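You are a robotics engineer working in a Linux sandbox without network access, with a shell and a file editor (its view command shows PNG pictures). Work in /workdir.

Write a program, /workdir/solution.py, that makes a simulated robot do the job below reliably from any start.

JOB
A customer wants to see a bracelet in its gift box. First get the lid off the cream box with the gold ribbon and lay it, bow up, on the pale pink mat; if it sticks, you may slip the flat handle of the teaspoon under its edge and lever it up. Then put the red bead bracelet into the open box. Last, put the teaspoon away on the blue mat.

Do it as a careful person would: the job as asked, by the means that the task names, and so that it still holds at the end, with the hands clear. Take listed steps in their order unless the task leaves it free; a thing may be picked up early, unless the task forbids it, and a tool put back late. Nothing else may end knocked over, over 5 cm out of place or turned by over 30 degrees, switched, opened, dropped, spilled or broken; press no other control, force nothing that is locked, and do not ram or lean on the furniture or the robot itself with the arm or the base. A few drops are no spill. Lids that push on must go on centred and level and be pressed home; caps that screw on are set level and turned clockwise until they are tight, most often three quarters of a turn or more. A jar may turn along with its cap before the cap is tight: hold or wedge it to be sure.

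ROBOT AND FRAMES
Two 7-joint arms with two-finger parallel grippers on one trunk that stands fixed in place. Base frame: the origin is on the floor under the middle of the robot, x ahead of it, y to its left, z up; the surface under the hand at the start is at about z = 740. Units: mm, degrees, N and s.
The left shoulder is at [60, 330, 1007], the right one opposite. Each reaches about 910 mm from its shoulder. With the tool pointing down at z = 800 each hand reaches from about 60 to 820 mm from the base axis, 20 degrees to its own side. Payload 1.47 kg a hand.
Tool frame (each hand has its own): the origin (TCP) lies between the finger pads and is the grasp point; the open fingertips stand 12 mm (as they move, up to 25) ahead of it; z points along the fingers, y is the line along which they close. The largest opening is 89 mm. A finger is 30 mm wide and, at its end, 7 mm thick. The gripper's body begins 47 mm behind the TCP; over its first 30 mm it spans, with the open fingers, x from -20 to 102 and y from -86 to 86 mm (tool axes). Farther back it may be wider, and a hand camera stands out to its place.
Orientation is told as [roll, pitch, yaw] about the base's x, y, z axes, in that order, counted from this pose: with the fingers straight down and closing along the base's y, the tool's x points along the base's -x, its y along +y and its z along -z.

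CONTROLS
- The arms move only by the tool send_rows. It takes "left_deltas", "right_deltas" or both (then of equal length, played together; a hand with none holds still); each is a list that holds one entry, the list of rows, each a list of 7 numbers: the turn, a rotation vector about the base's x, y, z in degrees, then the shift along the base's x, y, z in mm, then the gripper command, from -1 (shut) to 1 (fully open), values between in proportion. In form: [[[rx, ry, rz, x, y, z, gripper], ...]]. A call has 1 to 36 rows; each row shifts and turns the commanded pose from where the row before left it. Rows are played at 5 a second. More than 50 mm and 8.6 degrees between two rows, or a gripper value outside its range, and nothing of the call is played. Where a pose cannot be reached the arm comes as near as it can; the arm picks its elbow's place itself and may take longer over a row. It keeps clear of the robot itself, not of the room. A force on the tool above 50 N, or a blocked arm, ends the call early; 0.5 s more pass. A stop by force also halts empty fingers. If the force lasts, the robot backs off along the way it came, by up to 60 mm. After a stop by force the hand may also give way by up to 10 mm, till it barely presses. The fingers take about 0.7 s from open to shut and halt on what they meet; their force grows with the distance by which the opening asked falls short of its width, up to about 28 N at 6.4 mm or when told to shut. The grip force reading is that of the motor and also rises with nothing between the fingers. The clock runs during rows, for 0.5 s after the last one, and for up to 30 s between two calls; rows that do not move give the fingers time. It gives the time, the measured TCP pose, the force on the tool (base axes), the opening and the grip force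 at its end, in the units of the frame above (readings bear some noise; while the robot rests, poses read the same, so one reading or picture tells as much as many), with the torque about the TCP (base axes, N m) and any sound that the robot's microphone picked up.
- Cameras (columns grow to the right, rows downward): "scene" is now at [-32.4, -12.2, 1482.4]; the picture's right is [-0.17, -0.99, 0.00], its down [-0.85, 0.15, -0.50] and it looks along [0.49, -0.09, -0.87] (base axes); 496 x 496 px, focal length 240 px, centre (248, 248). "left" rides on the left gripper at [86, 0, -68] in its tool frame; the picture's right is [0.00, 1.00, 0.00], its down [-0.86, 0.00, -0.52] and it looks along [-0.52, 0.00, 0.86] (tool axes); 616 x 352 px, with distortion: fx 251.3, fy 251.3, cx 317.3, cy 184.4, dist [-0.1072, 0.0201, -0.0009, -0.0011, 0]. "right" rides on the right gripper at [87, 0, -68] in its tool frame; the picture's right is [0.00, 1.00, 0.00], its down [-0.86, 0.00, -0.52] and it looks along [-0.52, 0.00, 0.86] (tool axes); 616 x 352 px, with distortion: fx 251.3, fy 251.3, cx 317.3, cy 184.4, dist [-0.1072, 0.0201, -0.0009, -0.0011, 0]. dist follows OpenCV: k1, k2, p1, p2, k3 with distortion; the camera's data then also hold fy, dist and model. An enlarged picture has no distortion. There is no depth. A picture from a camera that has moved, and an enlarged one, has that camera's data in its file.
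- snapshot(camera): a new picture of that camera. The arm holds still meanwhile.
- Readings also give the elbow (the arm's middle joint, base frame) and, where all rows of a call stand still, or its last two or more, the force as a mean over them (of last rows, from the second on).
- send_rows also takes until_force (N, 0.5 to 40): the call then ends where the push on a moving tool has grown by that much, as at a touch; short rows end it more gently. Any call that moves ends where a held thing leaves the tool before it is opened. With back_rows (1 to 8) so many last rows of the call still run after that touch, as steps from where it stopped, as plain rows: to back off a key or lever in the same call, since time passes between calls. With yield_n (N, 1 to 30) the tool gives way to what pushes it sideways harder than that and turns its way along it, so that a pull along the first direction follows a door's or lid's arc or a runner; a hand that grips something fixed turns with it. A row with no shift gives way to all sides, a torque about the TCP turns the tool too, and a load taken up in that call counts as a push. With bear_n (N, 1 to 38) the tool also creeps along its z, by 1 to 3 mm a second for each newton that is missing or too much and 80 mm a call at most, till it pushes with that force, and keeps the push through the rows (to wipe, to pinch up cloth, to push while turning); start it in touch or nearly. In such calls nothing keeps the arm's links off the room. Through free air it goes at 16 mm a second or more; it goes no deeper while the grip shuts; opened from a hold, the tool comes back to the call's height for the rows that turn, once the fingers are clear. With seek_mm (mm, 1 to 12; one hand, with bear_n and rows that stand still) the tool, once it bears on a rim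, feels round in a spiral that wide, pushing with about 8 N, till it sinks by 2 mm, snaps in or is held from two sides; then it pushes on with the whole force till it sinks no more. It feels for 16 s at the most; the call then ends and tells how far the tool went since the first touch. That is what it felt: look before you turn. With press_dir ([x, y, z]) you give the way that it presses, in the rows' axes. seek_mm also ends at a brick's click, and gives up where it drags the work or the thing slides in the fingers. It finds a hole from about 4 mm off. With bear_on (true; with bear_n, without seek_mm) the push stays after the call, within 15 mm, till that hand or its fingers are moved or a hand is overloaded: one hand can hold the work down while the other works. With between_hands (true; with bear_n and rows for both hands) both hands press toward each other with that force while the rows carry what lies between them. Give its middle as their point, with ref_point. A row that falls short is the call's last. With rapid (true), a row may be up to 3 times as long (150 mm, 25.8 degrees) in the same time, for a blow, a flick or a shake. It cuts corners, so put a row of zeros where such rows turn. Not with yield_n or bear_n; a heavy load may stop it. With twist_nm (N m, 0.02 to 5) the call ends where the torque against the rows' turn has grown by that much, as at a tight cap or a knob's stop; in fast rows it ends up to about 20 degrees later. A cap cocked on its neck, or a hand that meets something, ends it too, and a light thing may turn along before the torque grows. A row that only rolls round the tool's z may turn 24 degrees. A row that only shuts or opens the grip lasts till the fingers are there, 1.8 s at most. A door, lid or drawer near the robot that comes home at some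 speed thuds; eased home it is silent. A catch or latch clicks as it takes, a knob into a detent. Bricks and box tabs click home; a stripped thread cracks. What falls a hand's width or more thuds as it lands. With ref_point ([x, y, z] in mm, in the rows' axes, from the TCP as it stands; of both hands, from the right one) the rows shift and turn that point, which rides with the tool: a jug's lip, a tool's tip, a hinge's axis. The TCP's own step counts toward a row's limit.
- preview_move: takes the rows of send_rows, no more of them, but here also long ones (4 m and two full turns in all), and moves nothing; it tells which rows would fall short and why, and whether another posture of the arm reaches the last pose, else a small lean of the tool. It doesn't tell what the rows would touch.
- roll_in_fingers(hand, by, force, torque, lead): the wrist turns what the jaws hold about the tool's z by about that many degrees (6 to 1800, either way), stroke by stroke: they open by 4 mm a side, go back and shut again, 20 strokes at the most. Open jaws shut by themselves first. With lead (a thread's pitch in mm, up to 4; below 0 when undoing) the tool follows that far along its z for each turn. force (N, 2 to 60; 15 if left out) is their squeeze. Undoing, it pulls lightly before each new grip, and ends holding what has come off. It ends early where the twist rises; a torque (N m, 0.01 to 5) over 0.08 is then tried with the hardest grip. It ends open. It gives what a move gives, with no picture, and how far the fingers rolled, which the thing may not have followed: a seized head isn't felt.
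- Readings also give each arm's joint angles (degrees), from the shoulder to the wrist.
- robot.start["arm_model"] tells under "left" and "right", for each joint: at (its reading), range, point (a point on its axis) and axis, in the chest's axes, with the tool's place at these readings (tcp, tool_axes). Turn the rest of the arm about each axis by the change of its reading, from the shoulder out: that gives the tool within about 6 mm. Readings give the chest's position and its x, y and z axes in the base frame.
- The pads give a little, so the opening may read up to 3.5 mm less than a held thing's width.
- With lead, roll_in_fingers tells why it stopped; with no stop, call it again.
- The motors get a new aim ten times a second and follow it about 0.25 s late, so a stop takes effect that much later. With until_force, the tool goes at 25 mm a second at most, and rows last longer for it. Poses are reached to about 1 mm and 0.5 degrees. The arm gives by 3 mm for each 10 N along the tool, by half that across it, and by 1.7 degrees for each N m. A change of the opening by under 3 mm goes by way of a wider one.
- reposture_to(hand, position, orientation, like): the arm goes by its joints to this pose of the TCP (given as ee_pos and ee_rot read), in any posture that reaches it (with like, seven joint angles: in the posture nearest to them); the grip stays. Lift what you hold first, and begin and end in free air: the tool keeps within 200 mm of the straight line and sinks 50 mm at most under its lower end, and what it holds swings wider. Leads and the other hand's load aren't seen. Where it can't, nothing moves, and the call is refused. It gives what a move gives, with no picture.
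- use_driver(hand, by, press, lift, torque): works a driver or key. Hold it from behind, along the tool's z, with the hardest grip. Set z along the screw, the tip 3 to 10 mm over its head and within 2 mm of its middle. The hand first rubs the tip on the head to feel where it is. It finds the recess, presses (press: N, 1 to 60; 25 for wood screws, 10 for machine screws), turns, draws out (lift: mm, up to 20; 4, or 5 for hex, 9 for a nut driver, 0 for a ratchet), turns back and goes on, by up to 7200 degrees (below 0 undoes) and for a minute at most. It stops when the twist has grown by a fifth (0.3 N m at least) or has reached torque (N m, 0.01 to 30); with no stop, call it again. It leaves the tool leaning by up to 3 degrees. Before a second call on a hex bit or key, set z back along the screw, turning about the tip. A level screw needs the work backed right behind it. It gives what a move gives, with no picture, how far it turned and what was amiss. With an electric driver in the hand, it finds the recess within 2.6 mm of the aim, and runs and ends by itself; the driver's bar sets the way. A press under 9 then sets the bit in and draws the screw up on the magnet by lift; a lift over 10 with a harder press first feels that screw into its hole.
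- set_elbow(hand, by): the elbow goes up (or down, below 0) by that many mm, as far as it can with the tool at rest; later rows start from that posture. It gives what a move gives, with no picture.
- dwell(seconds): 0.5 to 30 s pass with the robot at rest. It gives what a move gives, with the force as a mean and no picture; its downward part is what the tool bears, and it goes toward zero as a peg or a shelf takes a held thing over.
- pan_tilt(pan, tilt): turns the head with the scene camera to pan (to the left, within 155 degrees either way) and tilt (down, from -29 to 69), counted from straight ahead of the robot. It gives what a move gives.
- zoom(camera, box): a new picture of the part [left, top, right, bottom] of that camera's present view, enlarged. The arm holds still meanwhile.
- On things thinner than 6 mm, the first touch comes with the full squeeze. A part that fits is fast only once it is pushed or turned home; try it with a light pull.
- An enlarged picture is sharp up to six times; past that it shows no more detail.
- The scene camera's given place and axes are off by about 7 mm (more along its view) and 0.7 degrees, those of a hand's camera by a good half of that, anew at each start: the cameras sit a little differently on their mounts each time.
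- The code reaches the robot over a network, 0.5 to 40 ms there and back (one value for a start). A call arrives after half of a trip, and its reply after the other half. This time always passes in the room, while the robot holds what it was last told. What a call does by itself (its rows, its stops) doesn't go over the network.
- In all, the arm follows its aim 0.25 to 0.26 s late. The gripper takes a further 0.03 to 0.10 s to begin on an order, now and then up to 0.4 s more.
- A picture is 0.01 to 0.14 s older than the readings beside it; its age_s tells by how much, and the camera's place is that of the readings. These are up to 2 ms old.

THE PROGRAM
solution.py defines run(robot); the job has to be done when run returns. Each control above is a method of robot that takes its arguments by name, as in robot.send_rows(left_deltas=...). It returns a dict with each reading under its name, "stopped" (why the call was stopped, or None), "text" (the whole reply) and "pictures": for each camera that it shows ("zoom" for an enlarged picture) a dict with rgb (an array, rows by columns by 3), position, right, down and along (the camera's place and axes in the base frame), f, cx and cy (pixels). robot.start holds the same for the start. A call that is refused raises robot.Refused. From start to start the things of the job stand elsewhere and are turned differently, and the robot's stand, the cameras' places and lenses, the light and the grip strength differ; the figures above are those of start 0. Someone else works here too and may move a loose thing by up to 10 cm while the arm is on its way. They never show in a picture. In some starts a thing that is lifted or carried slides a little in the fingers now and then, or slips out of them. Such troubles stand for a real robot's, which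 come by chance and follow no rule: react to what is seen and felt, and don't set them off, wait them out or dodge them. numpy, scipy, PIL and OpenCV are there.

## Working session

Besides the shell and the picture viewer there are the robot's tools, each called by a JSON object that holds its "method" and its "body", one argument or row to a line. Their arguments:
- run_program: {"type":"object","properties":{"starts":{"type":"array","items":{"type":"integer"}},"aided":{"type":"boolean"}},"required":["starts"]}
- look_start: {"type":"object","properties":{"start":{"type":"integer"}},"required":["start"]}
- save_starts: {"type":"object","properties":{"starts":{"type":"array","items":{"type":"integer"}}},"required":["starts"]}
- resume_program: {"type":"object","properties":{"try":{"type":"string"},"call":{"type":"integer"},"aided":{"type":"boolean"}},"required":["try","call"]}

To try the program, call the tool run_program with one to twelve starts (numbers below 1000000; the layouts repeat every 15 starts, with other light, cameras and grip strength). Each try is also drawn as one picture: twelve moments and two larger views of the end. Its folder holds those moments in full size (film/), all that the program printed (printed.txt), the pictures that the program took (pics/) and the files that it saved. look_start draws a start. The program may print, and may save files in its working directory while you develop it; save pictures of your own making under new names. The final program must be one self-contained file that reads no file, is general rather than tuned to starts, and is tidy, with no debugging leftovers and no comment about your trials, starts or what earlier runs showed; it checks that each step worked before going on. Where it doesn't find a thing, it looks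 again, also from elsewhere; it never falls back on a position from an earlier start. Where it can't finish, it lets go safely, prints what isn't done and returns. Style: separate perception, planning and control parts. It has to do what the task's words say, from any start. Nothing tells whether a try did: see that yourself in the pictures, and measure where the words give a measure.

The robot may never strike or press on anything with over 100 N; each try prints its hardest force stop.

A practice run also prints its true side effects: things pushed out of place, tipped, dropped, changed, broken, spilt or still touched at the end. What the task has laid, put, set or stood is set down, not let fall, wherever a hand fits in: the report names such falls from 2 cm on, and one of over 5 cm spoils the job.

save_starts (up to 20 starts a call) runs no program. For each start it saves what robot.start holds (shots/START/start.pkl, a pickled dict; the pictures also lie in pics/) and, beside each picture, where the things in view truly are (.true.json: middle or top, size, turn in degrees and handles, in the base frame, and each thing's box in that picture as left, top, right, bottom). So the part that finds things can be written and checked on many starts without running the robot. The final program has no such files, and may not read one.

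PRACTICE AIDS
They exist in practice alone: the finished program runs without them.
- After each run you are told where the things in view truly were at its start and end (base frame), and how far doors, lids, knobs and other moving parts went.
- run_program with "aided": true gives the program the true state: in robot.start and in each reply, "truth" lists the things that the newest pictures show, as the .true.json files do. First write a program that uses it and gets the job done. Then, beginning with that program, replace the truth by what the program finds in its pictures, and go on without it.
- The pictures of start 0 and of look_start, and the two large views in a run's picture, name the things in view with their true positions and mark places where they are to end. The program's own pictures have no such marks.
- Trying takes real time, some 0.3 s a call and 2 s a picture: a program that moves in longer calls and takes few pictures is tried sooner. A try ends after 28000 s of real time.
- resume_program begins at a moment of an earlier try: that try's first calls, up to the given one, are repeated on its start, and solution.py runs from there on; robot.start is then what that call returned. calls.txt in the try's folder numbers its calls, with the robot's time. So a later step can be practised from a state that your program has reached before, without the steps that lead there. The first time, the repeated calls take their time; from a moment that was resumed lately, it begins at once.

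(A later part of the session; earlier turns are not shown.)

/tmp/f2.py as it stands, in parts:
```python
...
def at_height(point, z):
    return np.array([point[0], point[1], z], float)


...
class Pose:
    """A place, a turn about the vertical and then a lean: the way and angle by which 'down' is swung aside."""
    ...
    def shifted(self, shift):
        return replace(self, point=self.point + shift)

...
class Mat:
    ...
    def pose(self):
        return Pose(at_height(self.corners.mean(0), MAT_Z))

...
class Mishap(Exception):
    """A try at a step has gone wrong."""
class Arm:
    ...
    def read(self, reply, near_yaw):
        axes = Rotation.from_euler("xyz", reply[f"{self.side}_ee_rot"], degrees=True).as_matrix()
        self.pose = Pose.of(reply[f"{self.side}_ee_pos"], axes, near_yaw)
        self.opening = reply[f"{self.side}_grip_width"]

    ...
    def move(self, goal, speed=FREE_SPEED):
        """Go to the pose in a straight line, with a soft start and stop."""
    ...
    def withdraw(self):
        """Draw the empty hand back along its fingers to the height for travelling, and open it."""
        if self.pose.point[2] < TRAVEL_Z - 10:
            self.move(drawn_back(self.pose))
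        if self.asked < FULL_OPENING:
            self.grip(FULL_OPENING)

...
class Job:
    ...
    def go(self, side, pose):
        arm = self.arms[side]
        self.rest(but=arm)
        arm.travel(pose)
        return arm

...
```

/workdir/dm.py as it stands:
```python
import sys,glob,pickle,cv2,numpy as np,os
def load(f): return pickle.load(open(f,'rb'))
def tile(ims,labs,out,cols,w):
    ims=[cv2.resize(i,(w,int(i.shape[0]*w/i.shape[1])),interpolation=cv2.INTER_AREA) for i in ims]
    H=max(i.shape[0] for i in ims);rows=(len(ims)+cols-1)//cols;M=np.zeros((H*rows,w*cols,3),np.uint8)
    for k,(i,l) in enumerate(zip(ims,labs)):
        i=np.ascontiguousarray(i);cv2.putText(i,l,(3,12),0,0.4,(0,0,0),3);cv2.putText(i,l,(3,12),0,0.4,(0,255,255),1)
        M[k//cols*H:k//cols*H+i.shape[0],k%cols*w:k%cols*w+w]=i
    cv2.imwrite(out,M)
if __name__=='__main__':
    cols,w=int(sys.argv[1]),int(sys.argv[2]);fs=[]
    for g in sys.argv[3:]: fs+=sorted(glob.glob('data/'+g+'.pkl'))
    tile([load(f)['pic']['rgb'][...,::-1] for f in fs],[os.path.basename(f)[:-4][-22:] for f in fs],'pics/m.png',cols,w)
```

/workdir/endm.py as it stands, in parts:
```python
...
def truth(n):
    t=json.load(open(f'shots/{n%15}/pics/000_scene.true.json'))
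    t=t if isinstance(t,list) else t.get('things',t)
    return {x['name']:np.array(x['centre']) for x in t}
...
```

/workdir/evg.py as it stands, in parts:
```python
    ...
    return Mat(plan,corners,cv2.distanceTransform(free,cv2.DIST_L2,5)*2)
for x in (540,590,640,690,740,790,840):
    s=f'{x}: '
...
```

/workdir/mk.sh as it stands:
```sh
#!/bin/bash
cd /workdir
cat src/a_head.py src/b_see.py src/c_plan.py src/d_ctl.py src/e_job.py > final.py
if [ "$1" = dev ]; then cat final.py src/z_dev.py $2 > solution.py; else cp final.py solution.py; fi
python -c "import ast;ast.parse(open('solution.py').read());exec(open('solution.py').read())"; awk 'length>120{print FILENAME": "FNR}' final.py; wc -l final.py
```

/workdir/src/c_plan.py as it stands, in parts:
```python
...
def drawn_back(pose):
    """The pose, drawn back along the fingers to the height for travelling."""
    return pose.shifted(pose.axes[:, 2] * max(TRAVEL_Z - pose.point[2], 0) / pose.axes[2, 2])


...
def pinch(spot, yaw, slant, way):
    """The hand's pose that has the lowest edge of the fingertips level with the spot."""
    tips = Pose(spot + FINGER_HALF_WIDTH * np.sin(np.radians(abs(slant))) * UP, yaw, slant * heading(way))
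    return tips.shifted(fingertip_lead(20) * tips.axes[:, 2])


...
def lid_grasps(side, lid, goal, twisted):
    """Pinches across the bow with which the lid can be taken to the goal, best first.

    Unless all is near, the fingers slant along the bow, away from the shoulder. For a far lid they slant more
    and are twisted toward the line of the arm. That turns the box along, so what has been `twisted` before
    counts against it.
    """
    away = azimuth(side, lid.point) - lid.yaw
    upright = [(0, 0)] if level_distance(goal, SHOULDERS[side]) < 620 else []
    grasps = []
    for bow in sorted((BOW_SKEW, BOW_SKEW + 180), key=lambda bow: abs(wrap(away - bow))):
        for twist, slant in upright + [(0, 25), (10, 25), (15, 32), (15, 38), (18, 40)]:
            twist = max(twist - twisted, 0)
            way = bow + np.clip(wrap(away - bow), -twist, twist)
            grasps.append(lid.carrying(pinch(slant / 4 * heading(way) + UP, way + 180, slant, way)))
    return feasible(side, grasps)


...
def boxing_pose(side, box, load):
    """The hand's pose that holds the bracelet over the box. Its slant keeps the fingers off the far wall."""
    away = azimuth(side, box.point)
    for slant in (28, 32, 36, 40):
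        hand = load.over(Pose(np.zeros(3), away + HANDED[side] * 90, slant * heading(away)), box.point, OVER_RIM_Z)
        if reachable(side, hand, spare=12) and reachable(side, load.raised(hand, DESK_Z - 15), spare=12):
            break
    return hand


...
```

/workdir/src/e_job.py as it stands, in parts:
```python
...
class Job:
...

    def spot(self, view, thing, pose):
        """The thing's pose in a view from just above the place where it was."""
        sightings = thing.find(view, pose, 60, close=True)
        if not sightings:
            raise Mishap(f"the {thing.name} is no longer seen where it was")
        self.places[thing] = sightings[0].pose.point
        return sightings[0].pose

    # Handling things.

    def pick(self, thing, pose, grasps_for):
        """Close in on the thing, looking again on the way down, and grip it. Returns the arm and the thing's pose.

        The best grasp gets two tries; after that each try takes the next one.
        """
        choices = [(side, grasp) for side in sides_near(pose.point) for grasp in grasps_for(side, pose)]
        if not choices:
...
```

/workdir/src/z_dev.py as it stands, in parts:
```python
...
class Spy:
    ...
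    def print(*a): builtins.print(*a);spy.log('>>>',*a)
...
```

```bash
cd /workdir && PYTHONPATH=. python - <<'EOF'
import re
s=open('src/c_plan.py').read()
s=s.replace("[(0, 25), (10, 25), (15, 32), (15, 38), (18, 40)]","[(0, 25), (10, 25), (15, 32), (15, 38), (18, 40), (22, 44), (23, 50)]")
s=s.replace("for slant in (28, 32, 36, 40):","for slant in range(28, 49, 4):")
open('src/c_plan.py','w').write(s)
EOF
cat > hack2.py <<'EOF'


def hack(spy):
    c=np.array(spy.truth['gift box']['centre'])
    lay=Job.lay_lid;done=[]
    def lay2(self):
        global sides_near
        if not done:
            done.append(1)
            if c[1]>25:
                start=pinch(at_height(c+[-75,0,0],765),180,35,0)
                arm=self.go('left',drawn_back(start));arm.asked=50
                arm.move(start,100);arm.move(start.shifted([20+50-2,0,0]),25);arm.move(start,50);arm.withdraw()
            else:
                old=sides_near
                sides_near=lambda p:['right','left']
                try:return lay(self)
                finally:sides_near=old
        return lay(self)
    Job.lay_lid=lay2
EOF
./mk.sh dev hack2.py && sed -e 's/for x in (540,590,640,690,740,790,840)/for x in (790,840)/' evg.py > /tmp/evg2.py && python /tmp/evg2.py
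```

```text
1213 final.py
790: | -100: r t44 tw-22 r35 l48 | -50: r t44 tw-22 r32 l36 | 0: l t38 tw15 r22 l32 | 50: l t32 tw15 r34 l28 | 100: l t32 tw15 r33 l28 | 150: l t32 tw15 r32 l28 | 200: l t25 tw10 r32 l28 
840: | -100: none | -50: none | 0: none | 50: l t50 tw23 r33 l40 | 100: l t50 tw23 r32 l32 | 150: l t44 tw22 r32 l32 | 200: l t44 tw22 r31 l28 
```

{"method": "run_program", "body": {
  "starts": [216,212,213],
  "aided": true
}}

```text
start 216: the program ran to its end; ended at 200 s after 128 calls; force stops 0; side effects: made bracelet was pushed out of place; bracelet arm was pushed out of place; gift box was pushed out of place; picture: runs/026_start216/film.png
truly, at the start (base frame, mm): box lid middle [790.0, 100.0, 782.0], turned 90.0 degrees; pink bead mat middle [588.0, -298.0, 742.0], turned 89.0 degrees; red stock bracelet middle [680.0, 310.0, 744.0], turned 90.0 degrees; gift box middle [790.0, 100.0, 761.0], turned 90.0 degrees; bead spoon middle [505.0, 307.0, 747.0], turned -160.0 degrees; blue bead mat middle [558.0, 68.0, 742.0], turned 89.0 degrees; spring bead stopper middle [596.0, -27.0, 749.0], turned 45.0 degrees; long ruler middle [520.0, 69.0, 745.0], turned 95.0 degrees; short ruler middle [500.0, -285.0, 745.0], turned 88.0 degrees; measuring jug middle [660.0, 540.0, 812.0], turned 30.0 degrees; spring bead stopper middle [637.0, 26.0, 749.0], turned 80.0 degrees; purple bracelet middle [830.0, 295.0, 852.0], turned 90.0 degrees; teal jar cap middle [800.0, 450.0, 809.0], turned 90.0 degrees
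truly, at the end (base frame, mm): box lid middle [615.0, -279.0, 770.0], turned 103.0 degrees; pink bead mat middle [588.0, -298.0, 742.0], turned 89.0 degrees; red stock bracelet middle [858.0, 99.0, 748.0], turned -166.0 degrees; gift box middle [846.0, 97.0, 761.0], turned 113.0 degrees; bead spoon middle [599.0, 127.0, 751.0], turned -99.0 degrees; blue bead mat middle [558.0, 68.0, 742.0], turned 89.0 degrees
truly, parts that move: far bead box lid turns from 0 (shut) to 115 (open) degrees: -0 at the start, -0 to -0 on the way, -0 at the end; cleaner lid turns from 0 (shut) to 100 (open) degrees: -0 at the start, -0 to -0 on the way, -0 at the end
Trying again: the left arm fell short of its goal.
The lid is on the pink mat, the bracelet in the box and the spoon on the blue mat.
id 53083e4_6a38

start 212: the program ran to its end; ended at 161 s after 101 calls; force stops 0; side effects: none; picture: runs/026_start212/film.png
truly, at the start (base frame, mm): box lid middle [790.0, 0.0, 782.0], turned 90.0 degrees; pink bead mat middle [588.0, -398.0, 742.0], turned 89.0 degrees; red stock bracelet middle [605.0, 228.0, 744.0], turned -107.0 degrees; gift box middle [790.0, 0.0, 761.0], turned 90.0 degrees; bead spoon middle [466.0, 212.0, 747.0], turned 23.0 degrees; blue bead mat middle [558.0, -32.0, 742.0], turned 89.0 degrees; long ruler middle [520.0, -31.0, 745.0], turned 95.0 degrees; spring bead stopper middle [596.0, -127.0, 749.0], turned 45.0 degrees; short ruler middle [500.0, -385.0, 745.0], turned 88.0 degrees; spring bead stopper middle [637.0, -74.0, 749.0], turned 80.0 degrees; measuring jug middle [660.0, 440.0, 812.0], turned 30.0 degrees; purple bracelet middle [830.0, 195.0, 852.0], turned 90.0 degrees
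truly, at the end (base frame, mm): box lid middle [619.0, -395.0, 770.0], turned -15.0 degrees; pink bead mat middle [588.0, -398.0, 742.0], turned 89.0 degrees; red stock bracelet middle [790.0, 3.0, 748.0], turned -7.0 degrees; gift box middle [790.0, -1.0, 761.0], turned 68.0 degrees; bead spoon middle [594.0, 24.0, 751.0], turned 84.0 degrees; blue bead mat middle [558.0, -32.0, 742.0], turned 89.0 degrees
truly, parts that move: far bead box lid turns from 0 (shut) to 115 (open) degrees: -0 at the start, -0 to -0 on the way, -0 at the end; rear top drawer slides from 0 (shut) to 305 (open) mm: 0 at the start, 0 to 0 on the way, 0 at the end; cleaner lid turns from 0 (shut) to 100 (open) degrees: -0 at the start, -0 to -0 on the way, -0 at the end
The lid is on the pink mat, the bracelet in the box and the spoon on the blue mat.
id 49fc952_003f

start 213: the program ran to its end; ended at 35 s after 19 calls; force stops 0; side effects: gift box was pushed out of place; picture: runs/026_start213/film.png
truly, at the start (base frame, mm): box lid middle [790.0, 50.0, 782.0], turned 90.0 degrees; pink bead mat middle [588.0, -348.0, 742.0], turned 89.0 degrees; red stock bracelet middle [716.0, 266.0, 744.0], turned -22.0 degrees; gift box middle [790.0, 50.0, 761.0], turned 90.0 degrees; bead spoon middle [476.0, 260.0, 747.0], turned 29.0 degrees; blue bead mat middle [558.0, 18.0, 742.0], turned 89.0 degrees; spring bead stopper middle [596.0, -77.0, 749.0], turned 45.0 degrees; long ruler middle [520.0, 19.0, 745.0], turned 95.0 degrees; short ruler middle [500.0, -335.0, 745.0], turned 88.0 degrees; spring bead stopper middle [637.0, -24.0, 749.0], turned 80.0 degrees; measuring jug middle [660.0, 490.0, 812.0], turned 30.0 degrees; purple bracelet middle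 [830.0, 245.0, 852.0], turned 90.0 degrees
truly, at the end (base frame, mm): box lid middle [849.0, 50.0, 782.0], turned 90.0 degrees; pink bead mat middle [588.0, -348.0, 742.0], turned 89.0 degrees; red stock bracelet middle [716.0, 266.0, 744.0], turned -22.0 degrees; bead spoon middle [476.0, 260.0, 747.0], turned 29.0 degrees; blue bead mat middle [558.0, 18.0, 742.0], turned 89.0 degrees
truly, parts that move: far bead box lid turns from 0 (shut) to 115 (open) degrees: -0 at the start, -0 to -0 on the way, -0 at the end
Not done: lay the lid on the pink mat; put the bracelet into the box; put the spoon on the blue mat (the lid is out of reach).
id 5867b43_3d9e
```

```bash
cd /workdir && grep -v -E 'calibrate|PIC' data/53083e4_6a38.log | grep -v -E 'rest.travel' | sed -n 1,90p | cut -c1-190
```

```text
2 go.travel l t9 [570.4, 99.7, 979.7] [0, 35, 180] F1 w 88.9 [33, 0, -6, 126, -36, 26, 56]
3 move l t13 [701.5, 100.2, 794.7] [0, 35, -180] F1 w 49.9 [29, 40, -12, 103, -43, 6, 63]
4 move l t18 [768.2, 98.2, 797.0] [0, 35, 180] F6 w 49.9 [20, 50, -3, 85, -36, 14, 52]
5 move l t19 [768.6, 98.4, 796.6] [0, 36, 180] F8 w 50.4 [20, 50, -3, 85, -36, 14, 52]
6 move l t22 [699.3, 104.4, 789.1] [0, 34, 180] F1 w 49.8 [29, 40, -12, 103, -41, 7, 62]
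7 move l t22 [701.0, 99.2, 793.8] [0, 35, 180] F1 w 49.8 [29, 40, -12, 102, -41, 7, 62]
8 withdraw.move l t25 [572.3, 97.7, 979.8] [0, 35, 180] F1 w 49.8 [34, 0, -8, 126, -36, 26, 56]
9 withdraw.grip l t26 [572.5, 97.9, 979.9] [0, 35, -180] F1 w 88.6 [34, 0, -8, 126, -36, 26, 55]
    true box lid [846.0, 98.0, 782.0] 90.0 tilt 0
    true gift box [845.0, 98.0, 761.0] 90.0 tilt 0
    see pink mat
    see pink mat [ 590.4 -300.2  744. ] y0 t0 s0.00 err[ 2.4 -2.2  0. ]
13 lay_lid.locate_mat.locate.look_down_on.go.travel r t30 [570.1, -301.0, 1109.8] [0, 20, -177] F1 w 88.9 [1, -9, 2, 110, 0, 59, 0]
    see pink mat [ 590.1 -294.5  744. ] y0 t0 s0.00 err[2.1 3.5 0. ]
    see lid [866.6  97.8 780. ] y178 t0 s0.72 err[20.6 -0.2 -5. ] [866.7  97.9 780. ] y-2 t0 s0.70 err[20.7 -0.1 -5. ]
18 lay_lid.locate.look_down_on.go.travel l t34 [795.1, 117.9, 1018.3] [0, 31, 164] F1 w 88.6 [15, 38, 1, 67, -1, 44, 1]
    see lid [846.3  99.  781.4] y0 t0 s0.86 err[ 0.3  1.  -3.6]
21 lay_lid.pick.go.travel l t36 [790.1, 190.8, 979.7] [0, 50, 121] F1 w 88.6 [-19, 42, 32, 78, 33, 41, -79]
22 lay_lid.pick.move l t38 [842.6, 104.6, 894.8] [0, 50, 122] F1 w 47.9 [-4, 62, 27, 56, 27, 37, -73]
    see lid [846.8  97.9 782.9] y0 t0 s0.79 err[ 0.8 -0.1 -2.1]
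24 lay_lid.pick.descend.feel l t41 [844.1, 103.8, 840.2] [0, 50, 122] F1 w 47.9 [-4, 67, 28, 55, 27, 33, -77]
    see lid [846.3  98.4 776.8] y0 t12 s0.76 err[ 0.3  0.4 -8.2]
26 lay_lid.pick.descend.move l t43 [843.7, 106.4, 853.4] [8, 58, 128] F16 w 47.9 [-10, 69, 37, 56, 32, 34, -84]
27 lay_lid.pick.descend.move l t44 [845.2, 106.9, 853.6] [9, 58, 129] F29 w 47.9 [-10, 70, 37, 56, 32, 33, -84]
>>> Trying again: the left arm fell short of its goal.
28 let_go.withdraw.move l t46 [738.9, 295.6, 953.4] [16, 61, 134] F1 w 47.9 [-45, 43, 45, 90, 43, 48, -96]
29 let_go.withdraw.move l t47 [742.9, 290.1, 978.7] [8, 58, 128] F0 w 47.9 [-43, 39, 45, 91, 42, 45, -93]
30 let_go.withdraw.grip l t48 [743.0, 289.8, 978.9] [8, 58, 129] F1 w 88.9 [-43, 39, 45, 91, 42, 45, -94]
32 lay_lid.locate_mat.locate.look_down_on.go.travel r t53 [569.1, -295.3, 1109.8] [0, 20, -176] F2 w 88.9 [1, -10, 2, 111, 1, 59, 0]
    see pink mat [ 589.5 -294.6  744. ] y0 t0 s0.00 err[1.5 3.4 0. ]
36 lay_lid.locate.look_down_on.go.travel l t56 [775.4, 119.0, 1017.5] [0, 31, 164] F1 w 88.9 [16, 33, 1, 75, -1, 41, 1]
    true bracelet arm [766.0, 292.0, 810.0] 48.0 tilt 0
    true purple bracelet [820.0, 336.0, 756.0] -146.0 tilt 89
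    see lid [846.6  98.4 781.5] y0 t0 s0.82 err[ 0.6  0.4 -3.5]
39 lay_lid.pick.go.travel l t59 [790.5, 190.6, 980.2] [0, 50, 122] F0 w 88.9 [-20, 42, 32, 78, 32, 40, -78]
40 lay_lid.pick.move l t61 [842.7, 104.6, 895.1] [0, 50, 121] F1 w 48.3 [-5, 62, 28, 56, 26, 37, -73]
    see lid [846.4  97.8 781.4] y1 t0 s0.79 err[ 0.4 -0.2 -3.6]
42 lay_lid.pick.descend.feel l t64 [843.1, 102.5, 836.3] [0, 50, 122] F1 w 48.3 [-5, 68, 30, 56, 26, 32, -77]
    see lid [845.8  98.7 779.6] y1 t10 s0.76 err[-0.2  0.7 -5.4]
44 lay_lid.pick.descend.move l t65 [842.3, 109.6, 838.6] [11, 58, 130] F1 w 48.3 [-10, 71, 37, 56, 31, 34, -83]
45 lay_lid.pick.descend.feel l t68 [842.3, 108.9, 812.3] [11, 58, 130] F1 w 48.3 [-10, 74, 38, 54, 31, 33, -85] stopped in row 11 (left hand): the force on the tool changed by as much as was
46 lay_lid.pick.take.grip l t69 [842.3, 109.0, 812.3] [11, 58, 130] F1 w 25.4 [-10, 74, 38, 54, 31, 33, -85]
47 lay_lid.pick.take.grip l t70 [842.9, 110.8, 814.7] [9, 58, 129] F3 w 18.6 [-10, 74, 38, 54, 31, 33, -85]
48 lay_lid.lift.move l t72 [843.7, 111.2, 869.1] [10, 57, 130] F1 w 18.0 [-10, 68, 37, 56, 30, 36, -81]
49 lay_lid.lift.move l t75 [693.7, 91.4, 870.8] [9, 58, 129] F0 w 18.0 [-34, 51, 59, 106, 47, 10, -101]
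    true box lid [698.0, 79.0, 840.0] 114.0 tilt 4
    true gift box [845.0, 97.0, 761.0] 114.0 tilt 0
    see lid [699.4  79.4 843.1] y24 t5 s0.74 err[1.4 0.4 0.1]
51 lay_lid.move l t77 [691.8, 91.8, 830.4] [9, 58, 129] F1 w 18.0 [-34, 57, 60, 106, 46, 7, -105]
52 lay_lid.lay_on.move l t82 [611.5, -267.9, 824.5] [0, 60, 111] F1 w 18.0 [21, 68, 45, 72, 44, -2, -92]
    true box lid [617.0, -280.0, 794.0] 103.0 tilt 1
    see lid [ 616.7 -280.9  795.8] y13 t0 s0.75 err[-0.3 -0.9 -1.2]
54 lay_lid.lay_on.move l t83 [611.7, -265.7, 825.8] [0, 60, 110] F0 w 18.0 [21, 68, 45, 72, 44, -2, -92]
55 lay_lid.let_go.lower_to_touch.feel l t85 [610.5, -266.5, 801.3] [0, 60, 110] F1 w 18.0 [20, 72, 47, 71, 42, -3, -94] stopped in row 10 (left hand): the force on the tool changed by as muc
56 lay_lid.let_go.release.grip l t86 [610.7, -266.3, 801.2] [0, 60, 111] F1 w 27.9 [20, 72, 49, 71, 42, -4, -95]
57 lay_lid.let_go.withdraw.move l t90 [505.3, 23.7, 978.1] [0, 60, 111] F0 w 27.9 [-64, 39, 100, 138, 51, 3, -98]
58 lay_lid.let_go.withdraw.grip l t91 [505.4, 24.3, 978.1] [0, 60, 110] F1 w 88.2 [-64, 39, 100, 138, 50, 3, -98]
60 lay_lid.check_laid.locate.look_down_on.go.travel r t95 [571.9, -270.5, 1024.7] [0, 22, -174] F0 w 88.9 [5, -8, 1, 124, 0, 42, 0]
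    true box lid [615.0, -279.0, 770.0] 103.0 tilt 0
    see lid [ 616.3 -277.5  770.1] y13 t0 s0.80 err[ 1.3  1.5 -2.9]
63 lay_lid.check_laid.locate_mat.locate.look_down_on.go.travel r t97 [569.7, -296.0, 1110.4] [0, 20, -176] F1 w 88.9 [4, -10, 0, 111, 0, 59, 0]
    see pink mat [ 589.  -294.2  744. ] y0 t0 s0.00 err[1.  3.8 0. ]
67 box_bracelet.locate.look_down_on.go.travel l t101 [775.1, 119.7, 1020.1] [0, 31, 164] F1 w 88.2 [15, 33, 2, 75, -2, 41, 1]
    see open box [845.5  97.4 780.4] y24 t0 s0.96 err[ 0.5  0.4 -1.6]
    see bracelet [694.9 313.5 747.5] y0 t0 s0.63 err[14.9  3.5  2. ]
71 box_bracelet.locate.look_down_on.go.travel l t105 [626.3, 315.7, 985.9] [0, 30, 178] F0 w 88.2 [1, 0, 0, 125, 0, 25, 0]
    see bracelet [679.9 309.6 746.3] y0 t0 s0.57 err[-0.1 -0.4  0.8] [679.9 309.6 746.5] y0 t0 s0.57 err[-0.1 -0.4  1. ] [679.8 309.6 746.6] y0 t0 s0.55 err[-0.2 -0.4  1.1]
73 box_bracelet.pick.go.travel l t109 [666.7, 282.8, 980.5] [0, 0, -27] F1 w 88.2 [21, 29, -23, 77, 11, 76, 151]
74 box_bracelet.pick.move l t111 [666.3, 282.6, 849.6] [0, 0, -27] F1 w 32.7 [21, 35, -21, 90, 14, 57, 149]
    see bracelet [679.5 311.7 746.2] y0 t0 s0.64 err[-0.5  1.7  0.7] [679.3 311.7 746.5] y0 t0 s0.64 err[-0.7  1.7  1. ] [679.1 311.7 746.9] y0 t1 s0.62 err[-0.9  1.7  1.4]
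76 box_bracelet.pick.descend.feel l t114 [665.4, 284.2, 792.2] [0, 0, -26] F1 w 32.7 [20, 40, -20, 92, 16, 50, 148]
    see bracelet [680.3 310.7 742.4] y0 t2 s0.60 err[ 0.3  0.7 -3.1] [680.3 310.7 742.4] y0 t2 s0.60 err[ 0.3  0.7 -3.1] [680.3 310.7 742.3] y0 t2 s0.56 err[ 0.3  0.7 -3.2]
78 box_bracelet.pick.descend.feel l t117 [665.3, 284.8, 764.9] [0, 0, -27] F1 w 32.7 [20, 43, -19, 93, 18, 48, 146] stopped in row 11 (left hand): the force on the tool changed by as much as
79 box_bracelet.pick.take.grip l t118 [666.6, 285.0, 765.6] [0, 0, -27] F1 w 21.2 [20, 43, -19, 92, 18, 48, 146]
80 box_bracelet.pick.take.grip l t119 [666.5, 283.9, 765.5] [0, 0, -27] F1 w 13.7 [20, 43, -19, 92, 18, 48, 146]
81 box_bracelet.lift.move l t120 [666.5, 285.3, 797.8] [0, 0, -27] F1 w 13.7 [20, 40, -20, 92, 17, 51, 147]
82 box_bracelet.move l t124 [630.4, 67.6, 797.0] [0, 0, -76] F1 w 13.7 [31, 42, -9, 86, 7, 52, 125]
83 box_bracelet.move l t124 [626.8, 68.4, 797.8] [0, -1, -76] F1 w 13.7 [31, 41, -8, 88, 8, 52, 124]
84 box_bracelet.move l t130 [654.4, 68.5, 797.0] [0, 0, 179] F1 w 13.7 [16, 46, 11, 79, -9, 55, 28]
85 box_bracelet.move l t135 [686.1, 67.6, 798.9] [0, 0, 74] F1 w 13.7 [6, 56, 28, 65, -25, 64, -72]
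86 box_bracelet.move l t137 [736.3, 78.5, 856.8] [-36, 0, 73] F1 w 13.7 [2, 41, 19, 95, -46, 14, -52]
    true red stock bracelet [726.0, 81.0, 823.0] -164.0 tilt 36
    see bracelet [727.1  82.5 820.4] y-259 t37 s0.60 err[ 1.1  1.5 -4.1]
88 box_bracelet.centre_over_box.move l t140 [854.4, 94.2, 856.9] [-36, 0, 73] F1 w 13.7 [3, 65, 26, 54, -37, 31, -73]
    true red stock bracelet [844.0, 97.0, 824.0] -164.0 tilt 36
    see open box [854.5 101.9 779.2] y25 t0 s0.78 err[ 9.5  4.9 -2.8]
    see bracelet [845.5  99.1 820.5] y-259 t38 s0.59 err[ 1.5  2.1 -5. ]
90 box_bracelet.centre_over_box.move l t140 [863.6, 97.5, 858.4] [-36, 0, 74] F1 w 13.7 [4, 67, 26, 49, -36, 33, -74]
91 box_bracelet.lower_into_box.feel l t144 [864.4, 98.9, 798.8] [-36, 0, 74] F1 w 13.7 [5, 74, 24, 47, -37, 28, -74] stopped in row 17 (left hand): the force on the tool changed by as much a
92 box_bracelet.lower_into_box.feel l t146 [865.7, 98.4, 795.7] [-37, 0, 74] F3 w 13.7 [5, 74, 24, 46, -37, 28, -73] stopped in row 7 (left hand): the force on the tool changed by as much as
```

```bash
cd /workdir && ls -t data/*.log | head -70 | while read f; do awk -v f=$f '/lay_lid.pick.take/{exit} /see lid/{ if (match($0,/ t[0-9]+ /)) {t=substr($0,RSTART+2,RLENGTH-3); n++; if (t>0) print f, n, $0}}' $f; done | cut -c1-170; echo; ls -t data/*.log | head -70 | while read f; do grep -m1 'lay_lid.pick.take' $f | grep -o '\] \[[^]]*\] F' ; done | sort | uniq -c
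```

```text
data/53083e4_6a38.log 4     see lid [846.3  98.4 776.8] y0 t12 s0.76 err[ 0.3  0.4 -8.2]
data/53083e4_6a38.log 7     see lid [845.8  98.7 779.6] y1 t10 s0.76 err[-0.2  0.7 -5.4]

      4 ] [0, 25, 97] F
     14 ] [0, 25, 98] F
      1 ] [0, 25, 99] F
     10 ] [0, 32, 113] F
      3 ] [0, 32, 114] F
      3 ] [0, 38, 113] F
      1 ] [0, 38, 114] F
      1 ] [0, 40, 116] F
      1 ] [0, 50, -105] F
      1 ] [11, 58, 130] F
```

```bash
cd /workdir && python - <<'EOF'
s=open('src/e_job.py').read()
old=s[s.index('    def spot(self'):s.index('    # Handling things.')]
new='''    def spot(self, view, thing, pose):
        """The thing's pose in a view from just above the place where it was. What lay level is taken as level."""
        sightings = thing.find(view, pose, 60, close=True)
        if not sightings:
            raise Mishap(f"the {thing.name} is no longer seen where it was")
        seen = sightings[0].pose
        self.places[thing] = seen.point
        return seen if pose.tilt else Pose(seen.point, seen.yaw)

'''
open('src/e_job.py','w').write(s.replace(old,new))
EOF
sed -i 's/20+50-2/20+50-9/' hack2.py && ./mk.sh dev hack2.py
```

```text
1214 final.py
```

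{"method": "run_program", "body": {
  "starts": [231,228,227],
  "aided": true
}}

```text
start 231: the program ran to its end; ended at 249 s after 168 calls; force stops 0; side effects: none; picture: runs/027_start231/film.png
truly, at the start (base frame, mm): box lid middle [790.0, 100.0, 782.0], turned 90.0 degrees; pink bead mat middle [588.0, -298.0, 742.0], turned 89.0 degrees; red stock bracelet middle [680.0, 310.0, 744.0], turned 90.0 degrees; gift box middle [790.0, 100.0, 761.0], turned 90.0 degrees; bead spoon middle [505.0, 307.0, 747.0], turned -160.0 degrees; blue bead mat middle [558.0, 68.0, 742.0], turned 89.0 degrees; long ruler middle [520.0, 69.0, 745.0], turned 95.0 degrees; short ruler middle [500.0, -285.0, 745.0], turned 88.0 degrees; spring bead stopper middle [596.0, -27.0, 749.0], turned 45.0 degrees; spring bead stopper middle [637.0, 26.0, 749.0], turned 80.0 degrees; purple bracelet middle [830.0, 295.0, 852.0], turned 90.0 degrees; measuring jug middle [660.0, 540.0, 812.0], turned 30.0 degrees; bracelet arm middle [830.0, 270.0, 810.0], turned 90.0 degrees; teal jar cap middle [800.0, 450.0, 809.0], turned 90.0 degrees; teal bead jar middle [800.0, 450.0, 776.0], turned 90.0 degrees
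truly, at the end (base frame, mm): box lid middle [841.0, 100.0, 782.0], turned 90.0 degrees; pink bead mat middle [588.0, -298.0, 742.0], turned 89.0 degrees; red stock bracelet middle [680.0, 310.0, 744.0], turned 90.0 degrees; bead spoon middle [505.0, 307.0, 747.0], turned -160.0 degrees; blue bead mat middle [558.0, 68.0, 742.0], turned 89.0 degrees
truly, parts that move: far bead box lid turns from 0 (shut) to 115 (open) degrees: -0 at the start, -0 to -0 on the way, -0 at the end
Trying again: something is in the hand's way.
Trying again: something is in the hand's way.
Trying again: something is in the hand's way.
Trying again: something is in the hand's way.
Trying again: something is in the hand's way.
Trying again: something is in the hand's way.
Trying again: something is in the hand's way.
Trying again: something is in the hand's way.
Trying again: something is in the hand's way.
Not done: lay the lid on the pink mat; put the bracelet into the box; put the spoon on the blue mat (something is in the hand's way).
id 53d3004_86fa

start 228: the program ran to its end; ended at 38 s after 22 calls; force stops 0; side effects: none; picture: runs/027_start228/film.png
truly, at the start (base frame, mm): box lid middle [790.0, 50.0, 782.0], turned 90.0 degrees; pink bead mat middle [588.0, -348.0, 742.0], turned 89.0 degrees; red stock bracelet middle [716.0, 266.0, 744.0], turned -22.0 degrees; gift box middle [790.0, 50.0, 761.0], turned 90.0 degrees; bead spoon middle [476.0, 260.0, 747.0], turned 29.0 degrees; blue bead mat middle [558.0, 18.0, 742.0], turned 89.0 degrees; spring bead stopper middle [596.0, -77.0, 749.0], turned 45.0 degrees; long ruler middle [520.0, 19.0, 745.0], turned 95.0 degrees; short ruler middle [500.0, -335.0, 745.0], turned 88.0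 degrees; spring bead stopper middle [637.0, -24.0, 749.0], turned 80.0 degrees; measuring jug middle [660.0, 490.0, 812.0], turned 30.0 degrees
truly, at the end (base frame, mm): box lid middle [840.0, 50.0, 782.0], turned 90.0 degrees; pink bead mat middle [588.0, -348.0, 742.0], turned 89.0 degrees; red stock bracelet middle [716.0, 266.0, 744.0], turned -22.0 degrees; gift box middle [839.0, 50.0, 761.0], turned 90.0 degrees; bead spoon middle [476.0, 260.0, 747.0], turned 29.0 degrees; blue bead mat middle [558.0, 18.0, 742.0], turned 89.0 degrees
truly, parts that move: far bead box lid turns from 0 (shut) to 115 (open) degrees: -0 at the start, -0 to -0 on the way, -0 at the end
Not done: lay the lid on the pink mat; put the bracelet into the box; put the spoon on the blue mat (the lid is out of reach).
id 4ad0937_bb69

start 227: the program ran to its end; ended at 156 s after 102 calls; force stops 0; side effects: none; picture: runs/027_start227/film.png
truly, at the start (base frame, mm): box lid middle [790.0, 0.0, 782.0], turned 90.0 degrees; pink bead mat middle [588.0, -398.0, 742.0], turned 89.0 degrees; red stock bracelet middle [605.0, 228.0, 744.0], turned -107.0 degrees; gift box middle [790.0, 0.0, 761.0], turned 90.0 degrees; bead spoon middle [466.0, 212.0, 747.0], turned 23.0 degrees; blue bead mat middle [558.0, -32.0, 742.0], turned 89.0 degrees; spring bead stopper middle [596.0, -127.0, 749.0], turned 45.0 degrees; short ruler middle [500.0, -385.0, 745.0], turned 88.0 degrees; spring bead stopper middle [637.0, -74.0, 749.0], turned 80.0 degrees; long ruler middle [520.0, -31.0, 745.0], turned 95.0 degrees; far bead box lid middle [879.0, -210.0, 778.0], turned to -0.0 degrees (shut 0.0, open 115.0); far bead box middle [879.0, -209.0, 758.0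], turned 90.0 degrees; measuring jug middle [660.0, 440.0, 812.0], turned 30.0 degrees; near bead box lid middle [907.0, -398.0, 778.0], turned to -0.0 degrees (shut 0.0, open 115.0)
truly, at the end (base frame, mm): box lid middle [600.0, -314.0, 770.0], turned 98.0 degrees; pink bead mat middle [588.0, -398.0, 742.0], turned 89.0 degrees; red stock bracelet middle [787.0, 0.0, 748.0], turned -5.0 degrees; gift box middle [785.0, 1.0, 761.0], turned 106.0 degrees; bead spoon middle [594.0, 6.0, 751.0], turned 83.0 degrees; blue bead mat middle [558.0, -32.0, 742.0], turned 89.0 degrees
truly, parts that move: far bead box lid turns from 0 (shut) to 115 (open) degrees: -0 at the start, -0 to -0 on the way, -0 at the end; near bead box lid turns from 0 (shut) to 115 (open) degrees: -0 at the start, -0 to -0 on the way, -0 at the end; cleaner lid turns from 0 (shut) to 100 (open) degrees: -0 at the start, -0 to -0 on the way, -0 at the end
The lid is on the pink mat, the bracelet in the box and the spoon on the blue mat.
id 614715b_a147
```

```bash
cd /workdir && grep -E 'see lid|pick|>>>' data/53d3004_86fa.log | grep -v PIC | sed -n 1,26p | cut -c1-170; grep -E 'see lid' data/4ad0937_bb69.log;  grep -E 'see lid|pick' data/614715b_a147.log | grep -v PIC| head -12 | cut -c1-170; python dm.py 3 500 '53d3004_86fa_0[5-9]*' | tail -3
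```

```text
    see lid [846.9 121.1 780. ] y-0 t0 s0.74 err[ 5.9 21.1 -5. ] [846.9 120.7 780. ] y-0 t0 s0.72 err[ 5.9 20.7 -5. ]
    see lid [840.8 100.  781.9] y-0 t0 s0.82 err[-0.2  0.  -3.1]
19 lay_lid.pick.go.travel l t34 [785.5, 191.8, 979.6] [0, 50, 121] F1 w 88.9 [-19, 41, 31, 79, 34, 41, -80]
20 lay_lid.pick.move l t36 [837.9, 106.3, 896.8] [0, 50, 121] F1 w 47.9 [-5, 60, 27, 58, 28, 37, -75]
    see lid [841.5  97.8 781.6] y0 t0 s0.82 err[ 0.5 -2.2 -3.4]
22 lay_lid.pick.descend.move l t37 [837.3, 102.7, 896.1] [0, 50, 122] F1 w 47.9 [-5, 60, 27, 59, 28, 36, -75]
23 lay_lid.pick.descend.feel l t40 [839.3, 103.6, 836.5] [0, 50, 121] F1 w 47.9 [-4, 66, 28, 57, 28, 32, -79]
    see lid [840.8  98.4 779.1] y0 t11 s0.78 err[-0.2 -1.6 -5.9]
25 lay_lid.pick.descend.feel l t41 [839.0, 103.8, 834.4] [0, 50, 121] F1 w 47.9 [-4, 66, 28, 57, 28, 32, -79] stopped in row 3 (left hand): the force on the tool changed 
>>> Trying again: something is in the hand's way.
    see lid [841.4 100.2 783.3] y-0 t0 s0.82 err[ 0.4  0.2 -1.7]
36 lay_lid.pick.go.travel l t56 [786.7, 190.9, 979.5] [0, 50, 121] F1 w 88.5 [-20, 41, 33, 79, 32, 41, -79]
37 lay_lid.pick.move l t57 [837.1, 105.7, 897.9] [0, 50, 121] F1 w 48.6 [-6, 60, 29, 59, 27, 36, -74]
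    see lid [842.4  98.3 782.1] y1 t0 s0.82 err[ 1.4 -1.7 -2.9]
39 lay_lid.pick.descend.move l t58 [839.2, 105.3, 898.4] [0, 50, 121] F1 w 48.6 [-5, 60, 28, 59, 26, 35, -73]
40 lay_lid.pick.descend.feel l t62 [839.6, 102.9, 836.0] [0, 50, 122] F1 w 48.6 [-5, 67, 30, 58, 27, 32, -78]
    see lid [842.1  98.5 778.2] y0 t11 s0.76 err[ 1.1 -1.5 -6.8]
42 lay_lid.pick.descend.feel l t63 [839.6, 102.5, 832.2] [0, 50, 122] F2 w 48.6 [-5, 67, 30, 57, 27, 31, -78] stopped in row 4 (left hand): the force on the tool changed 
>>> Trying again: something is in the hand's way.
    see lid [841.5 100.4 782.7] y0 t0 s0.82 err[ 0.5  0.4 -2.3]
52 lay_lid.pick.go.travel l t79 [786.0, 191.2, 980.7] [0, 50, 121] F1 w 88.5 [-20, 41, 32, 79, 33, 41, -79]
53 lay_lid.pick.move l t80 [838.6, 106.6, 895.2] [0, 50, 121] F1 w 48.2 [-5, 61, 28, 58, 27, 36, -74]
    see lid [842.1  97.7 781.9] y0 t0 s0.82 err[ 1.1 -2.3 -3.1]
55 lay_lid.pick.descend.move l t81 [839.4, 103.9, 894.8] [0, 50, 121] F1 w 48.2 [-5, 61, 28, 58, 27, 36, -74]
56 lay_lid.pick.descend.feel l t84 [837.6, 102.4, 838.6] [0, 50, 121] F1 w 48.2 [-5, 66, 30, 59, 27, 31, -78]
    see lid [841.7  98.7 778.4] y0 t10 s0.75 err[ 0.7 -1.3 -6.6]
    see lid [870.   50.4 780. ] y-1 t0 s0.68 err[30.   0.4 -5. ] [870.   50.4 780. ] y-1 t0 s0.66 err[30.   0.4 -5. ]
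    see lid [840.8  49.7 783.5] y0 t0 s0.84 err[ 0.8 -0.3 -1.5]
    see lid [802.2  -0.7 780. ] y-0 t0 s0.79 err[12.2 -0.7 -5. ]
    see lid [790.1   0.8 782.5] y0 t0 s0.77 err[ 0.1  0.8 -2.5]
13 lay_lid.pick.go.rest.travel r t16 [319.9, -330.7, 1177.9] [0, 0, 180] F1 w 88.6 [0, -37, 0, 114, 0, 102, 0]
14 lay_lid.pick.go.travel l t19 [762.6, 65.0, 979.7] [0, 38, 113] F1 w 88.8 [10, 42, 5, 66, 34, 52, -70]
15 lay_lid.pick.move l t20 [787.4, 7.0, 897.0] [0, 38, 113] F0 w 47.7 [15, 58, 6, 53, 32, 48, -67]
    see lid [789.2  -0.5 782.8] y0 t0 s0.87 err[-0.8 -0.5 -2.2]
17 lay_lid.pick.descend.feel l t23 [787.6, 4.4, 839.4] [0, 38, 113] F0 w 47.7 [15, 62, 8, 54, 32, 43, -70]
    see lid [789.6  -0.1 783. ] y0 t0 s0.86 err[-0.4 -0.1 -2. ]
19 lay_lid.pick.descend.feel l t26 [787.7, 5.1, 812.2] [0, 38, 114] F2 w 47.7 [15, 64, 8, 54, 33, 40, -71]
20 lay_lid.pick.take.grip l t28 [787.5, 5.5, 813.8] [0, 38, 114] F3 w 24.3 [14, 64, 9, 54, 33, 40, -72]
21 lay_lid.pick.take.grip l t29 [787.8, 6.0, 813.6] [0, 38, 114] F5 w 18.3 [14, 64, 9, 54, 33, 40, -72]
    see lid [639.6  -0.2 824.9] y16 t0 s0.78 err[-0.4 -0.2 -2.1]
```

View /workdir/pics/m.png

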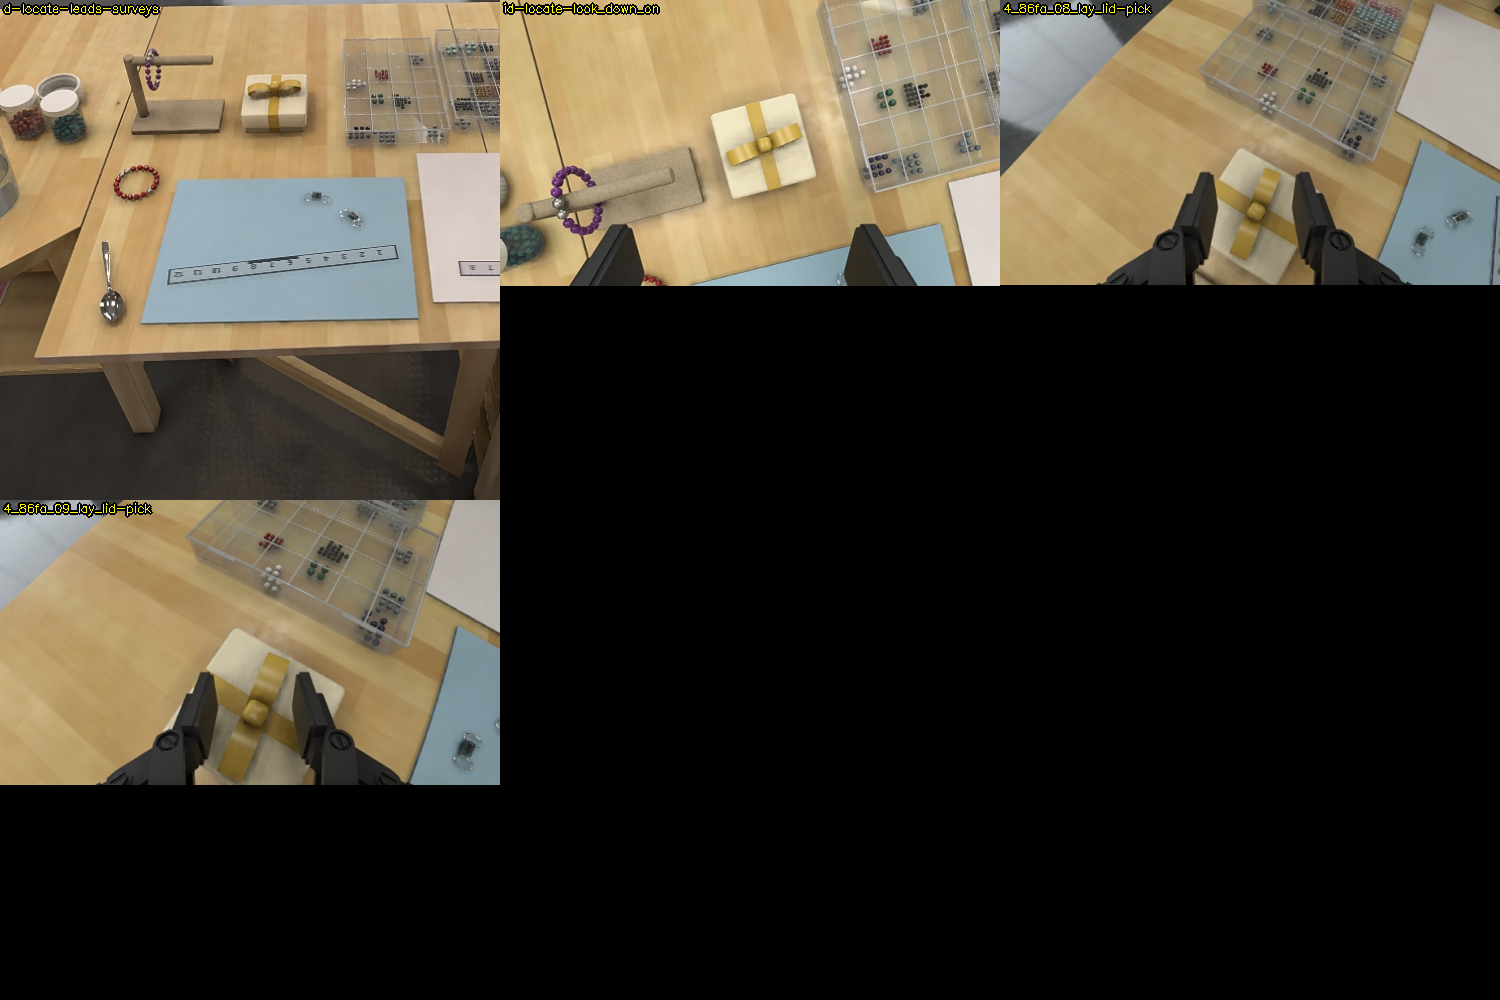

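```bash
cd /workdir && ./mk.sh && diff good_v1.py solution.py; cp solution.py good_v2.py; python -c "print([n%15 for n in (1005,2011,3017,4023,5029,6035,7041,8047,9053,10059,11065,12071)])"
```

```text
1214 final.py
623c623
<         for twist, slant in upright + [(0, 25), (10, 25), (15, 32), (15, 38), (18, 40)]:
---
>         for twist, slant in upright + [(0, 25), (10, 25), (15, 32), (15, 38), (18, 40), (22, 44), (23, 50)]:
731c731
<     for slant in (28, 32, 36, 40):
---
>     for slant in range(28, 49, 4):
1013c1013
<         """The thing's pose in a view from just above the place where it was."""
---
>         """The thing's pose in a view from just above the place where it was. What lay level is taken as level."""
1017,1018c1017,1019
<         self.places[thing] = sightings[0].pose.point
<         return sightings[0].pose
---
>         seen = sightings[0].pose
>         self.places[thing] = seen.point
>         return seen if pose.tilt else Pose(seen.point, seen.yaw)
[0, 1, 2, 3, 4, 5, 6, 7, 8, 9, 10, 11]
```

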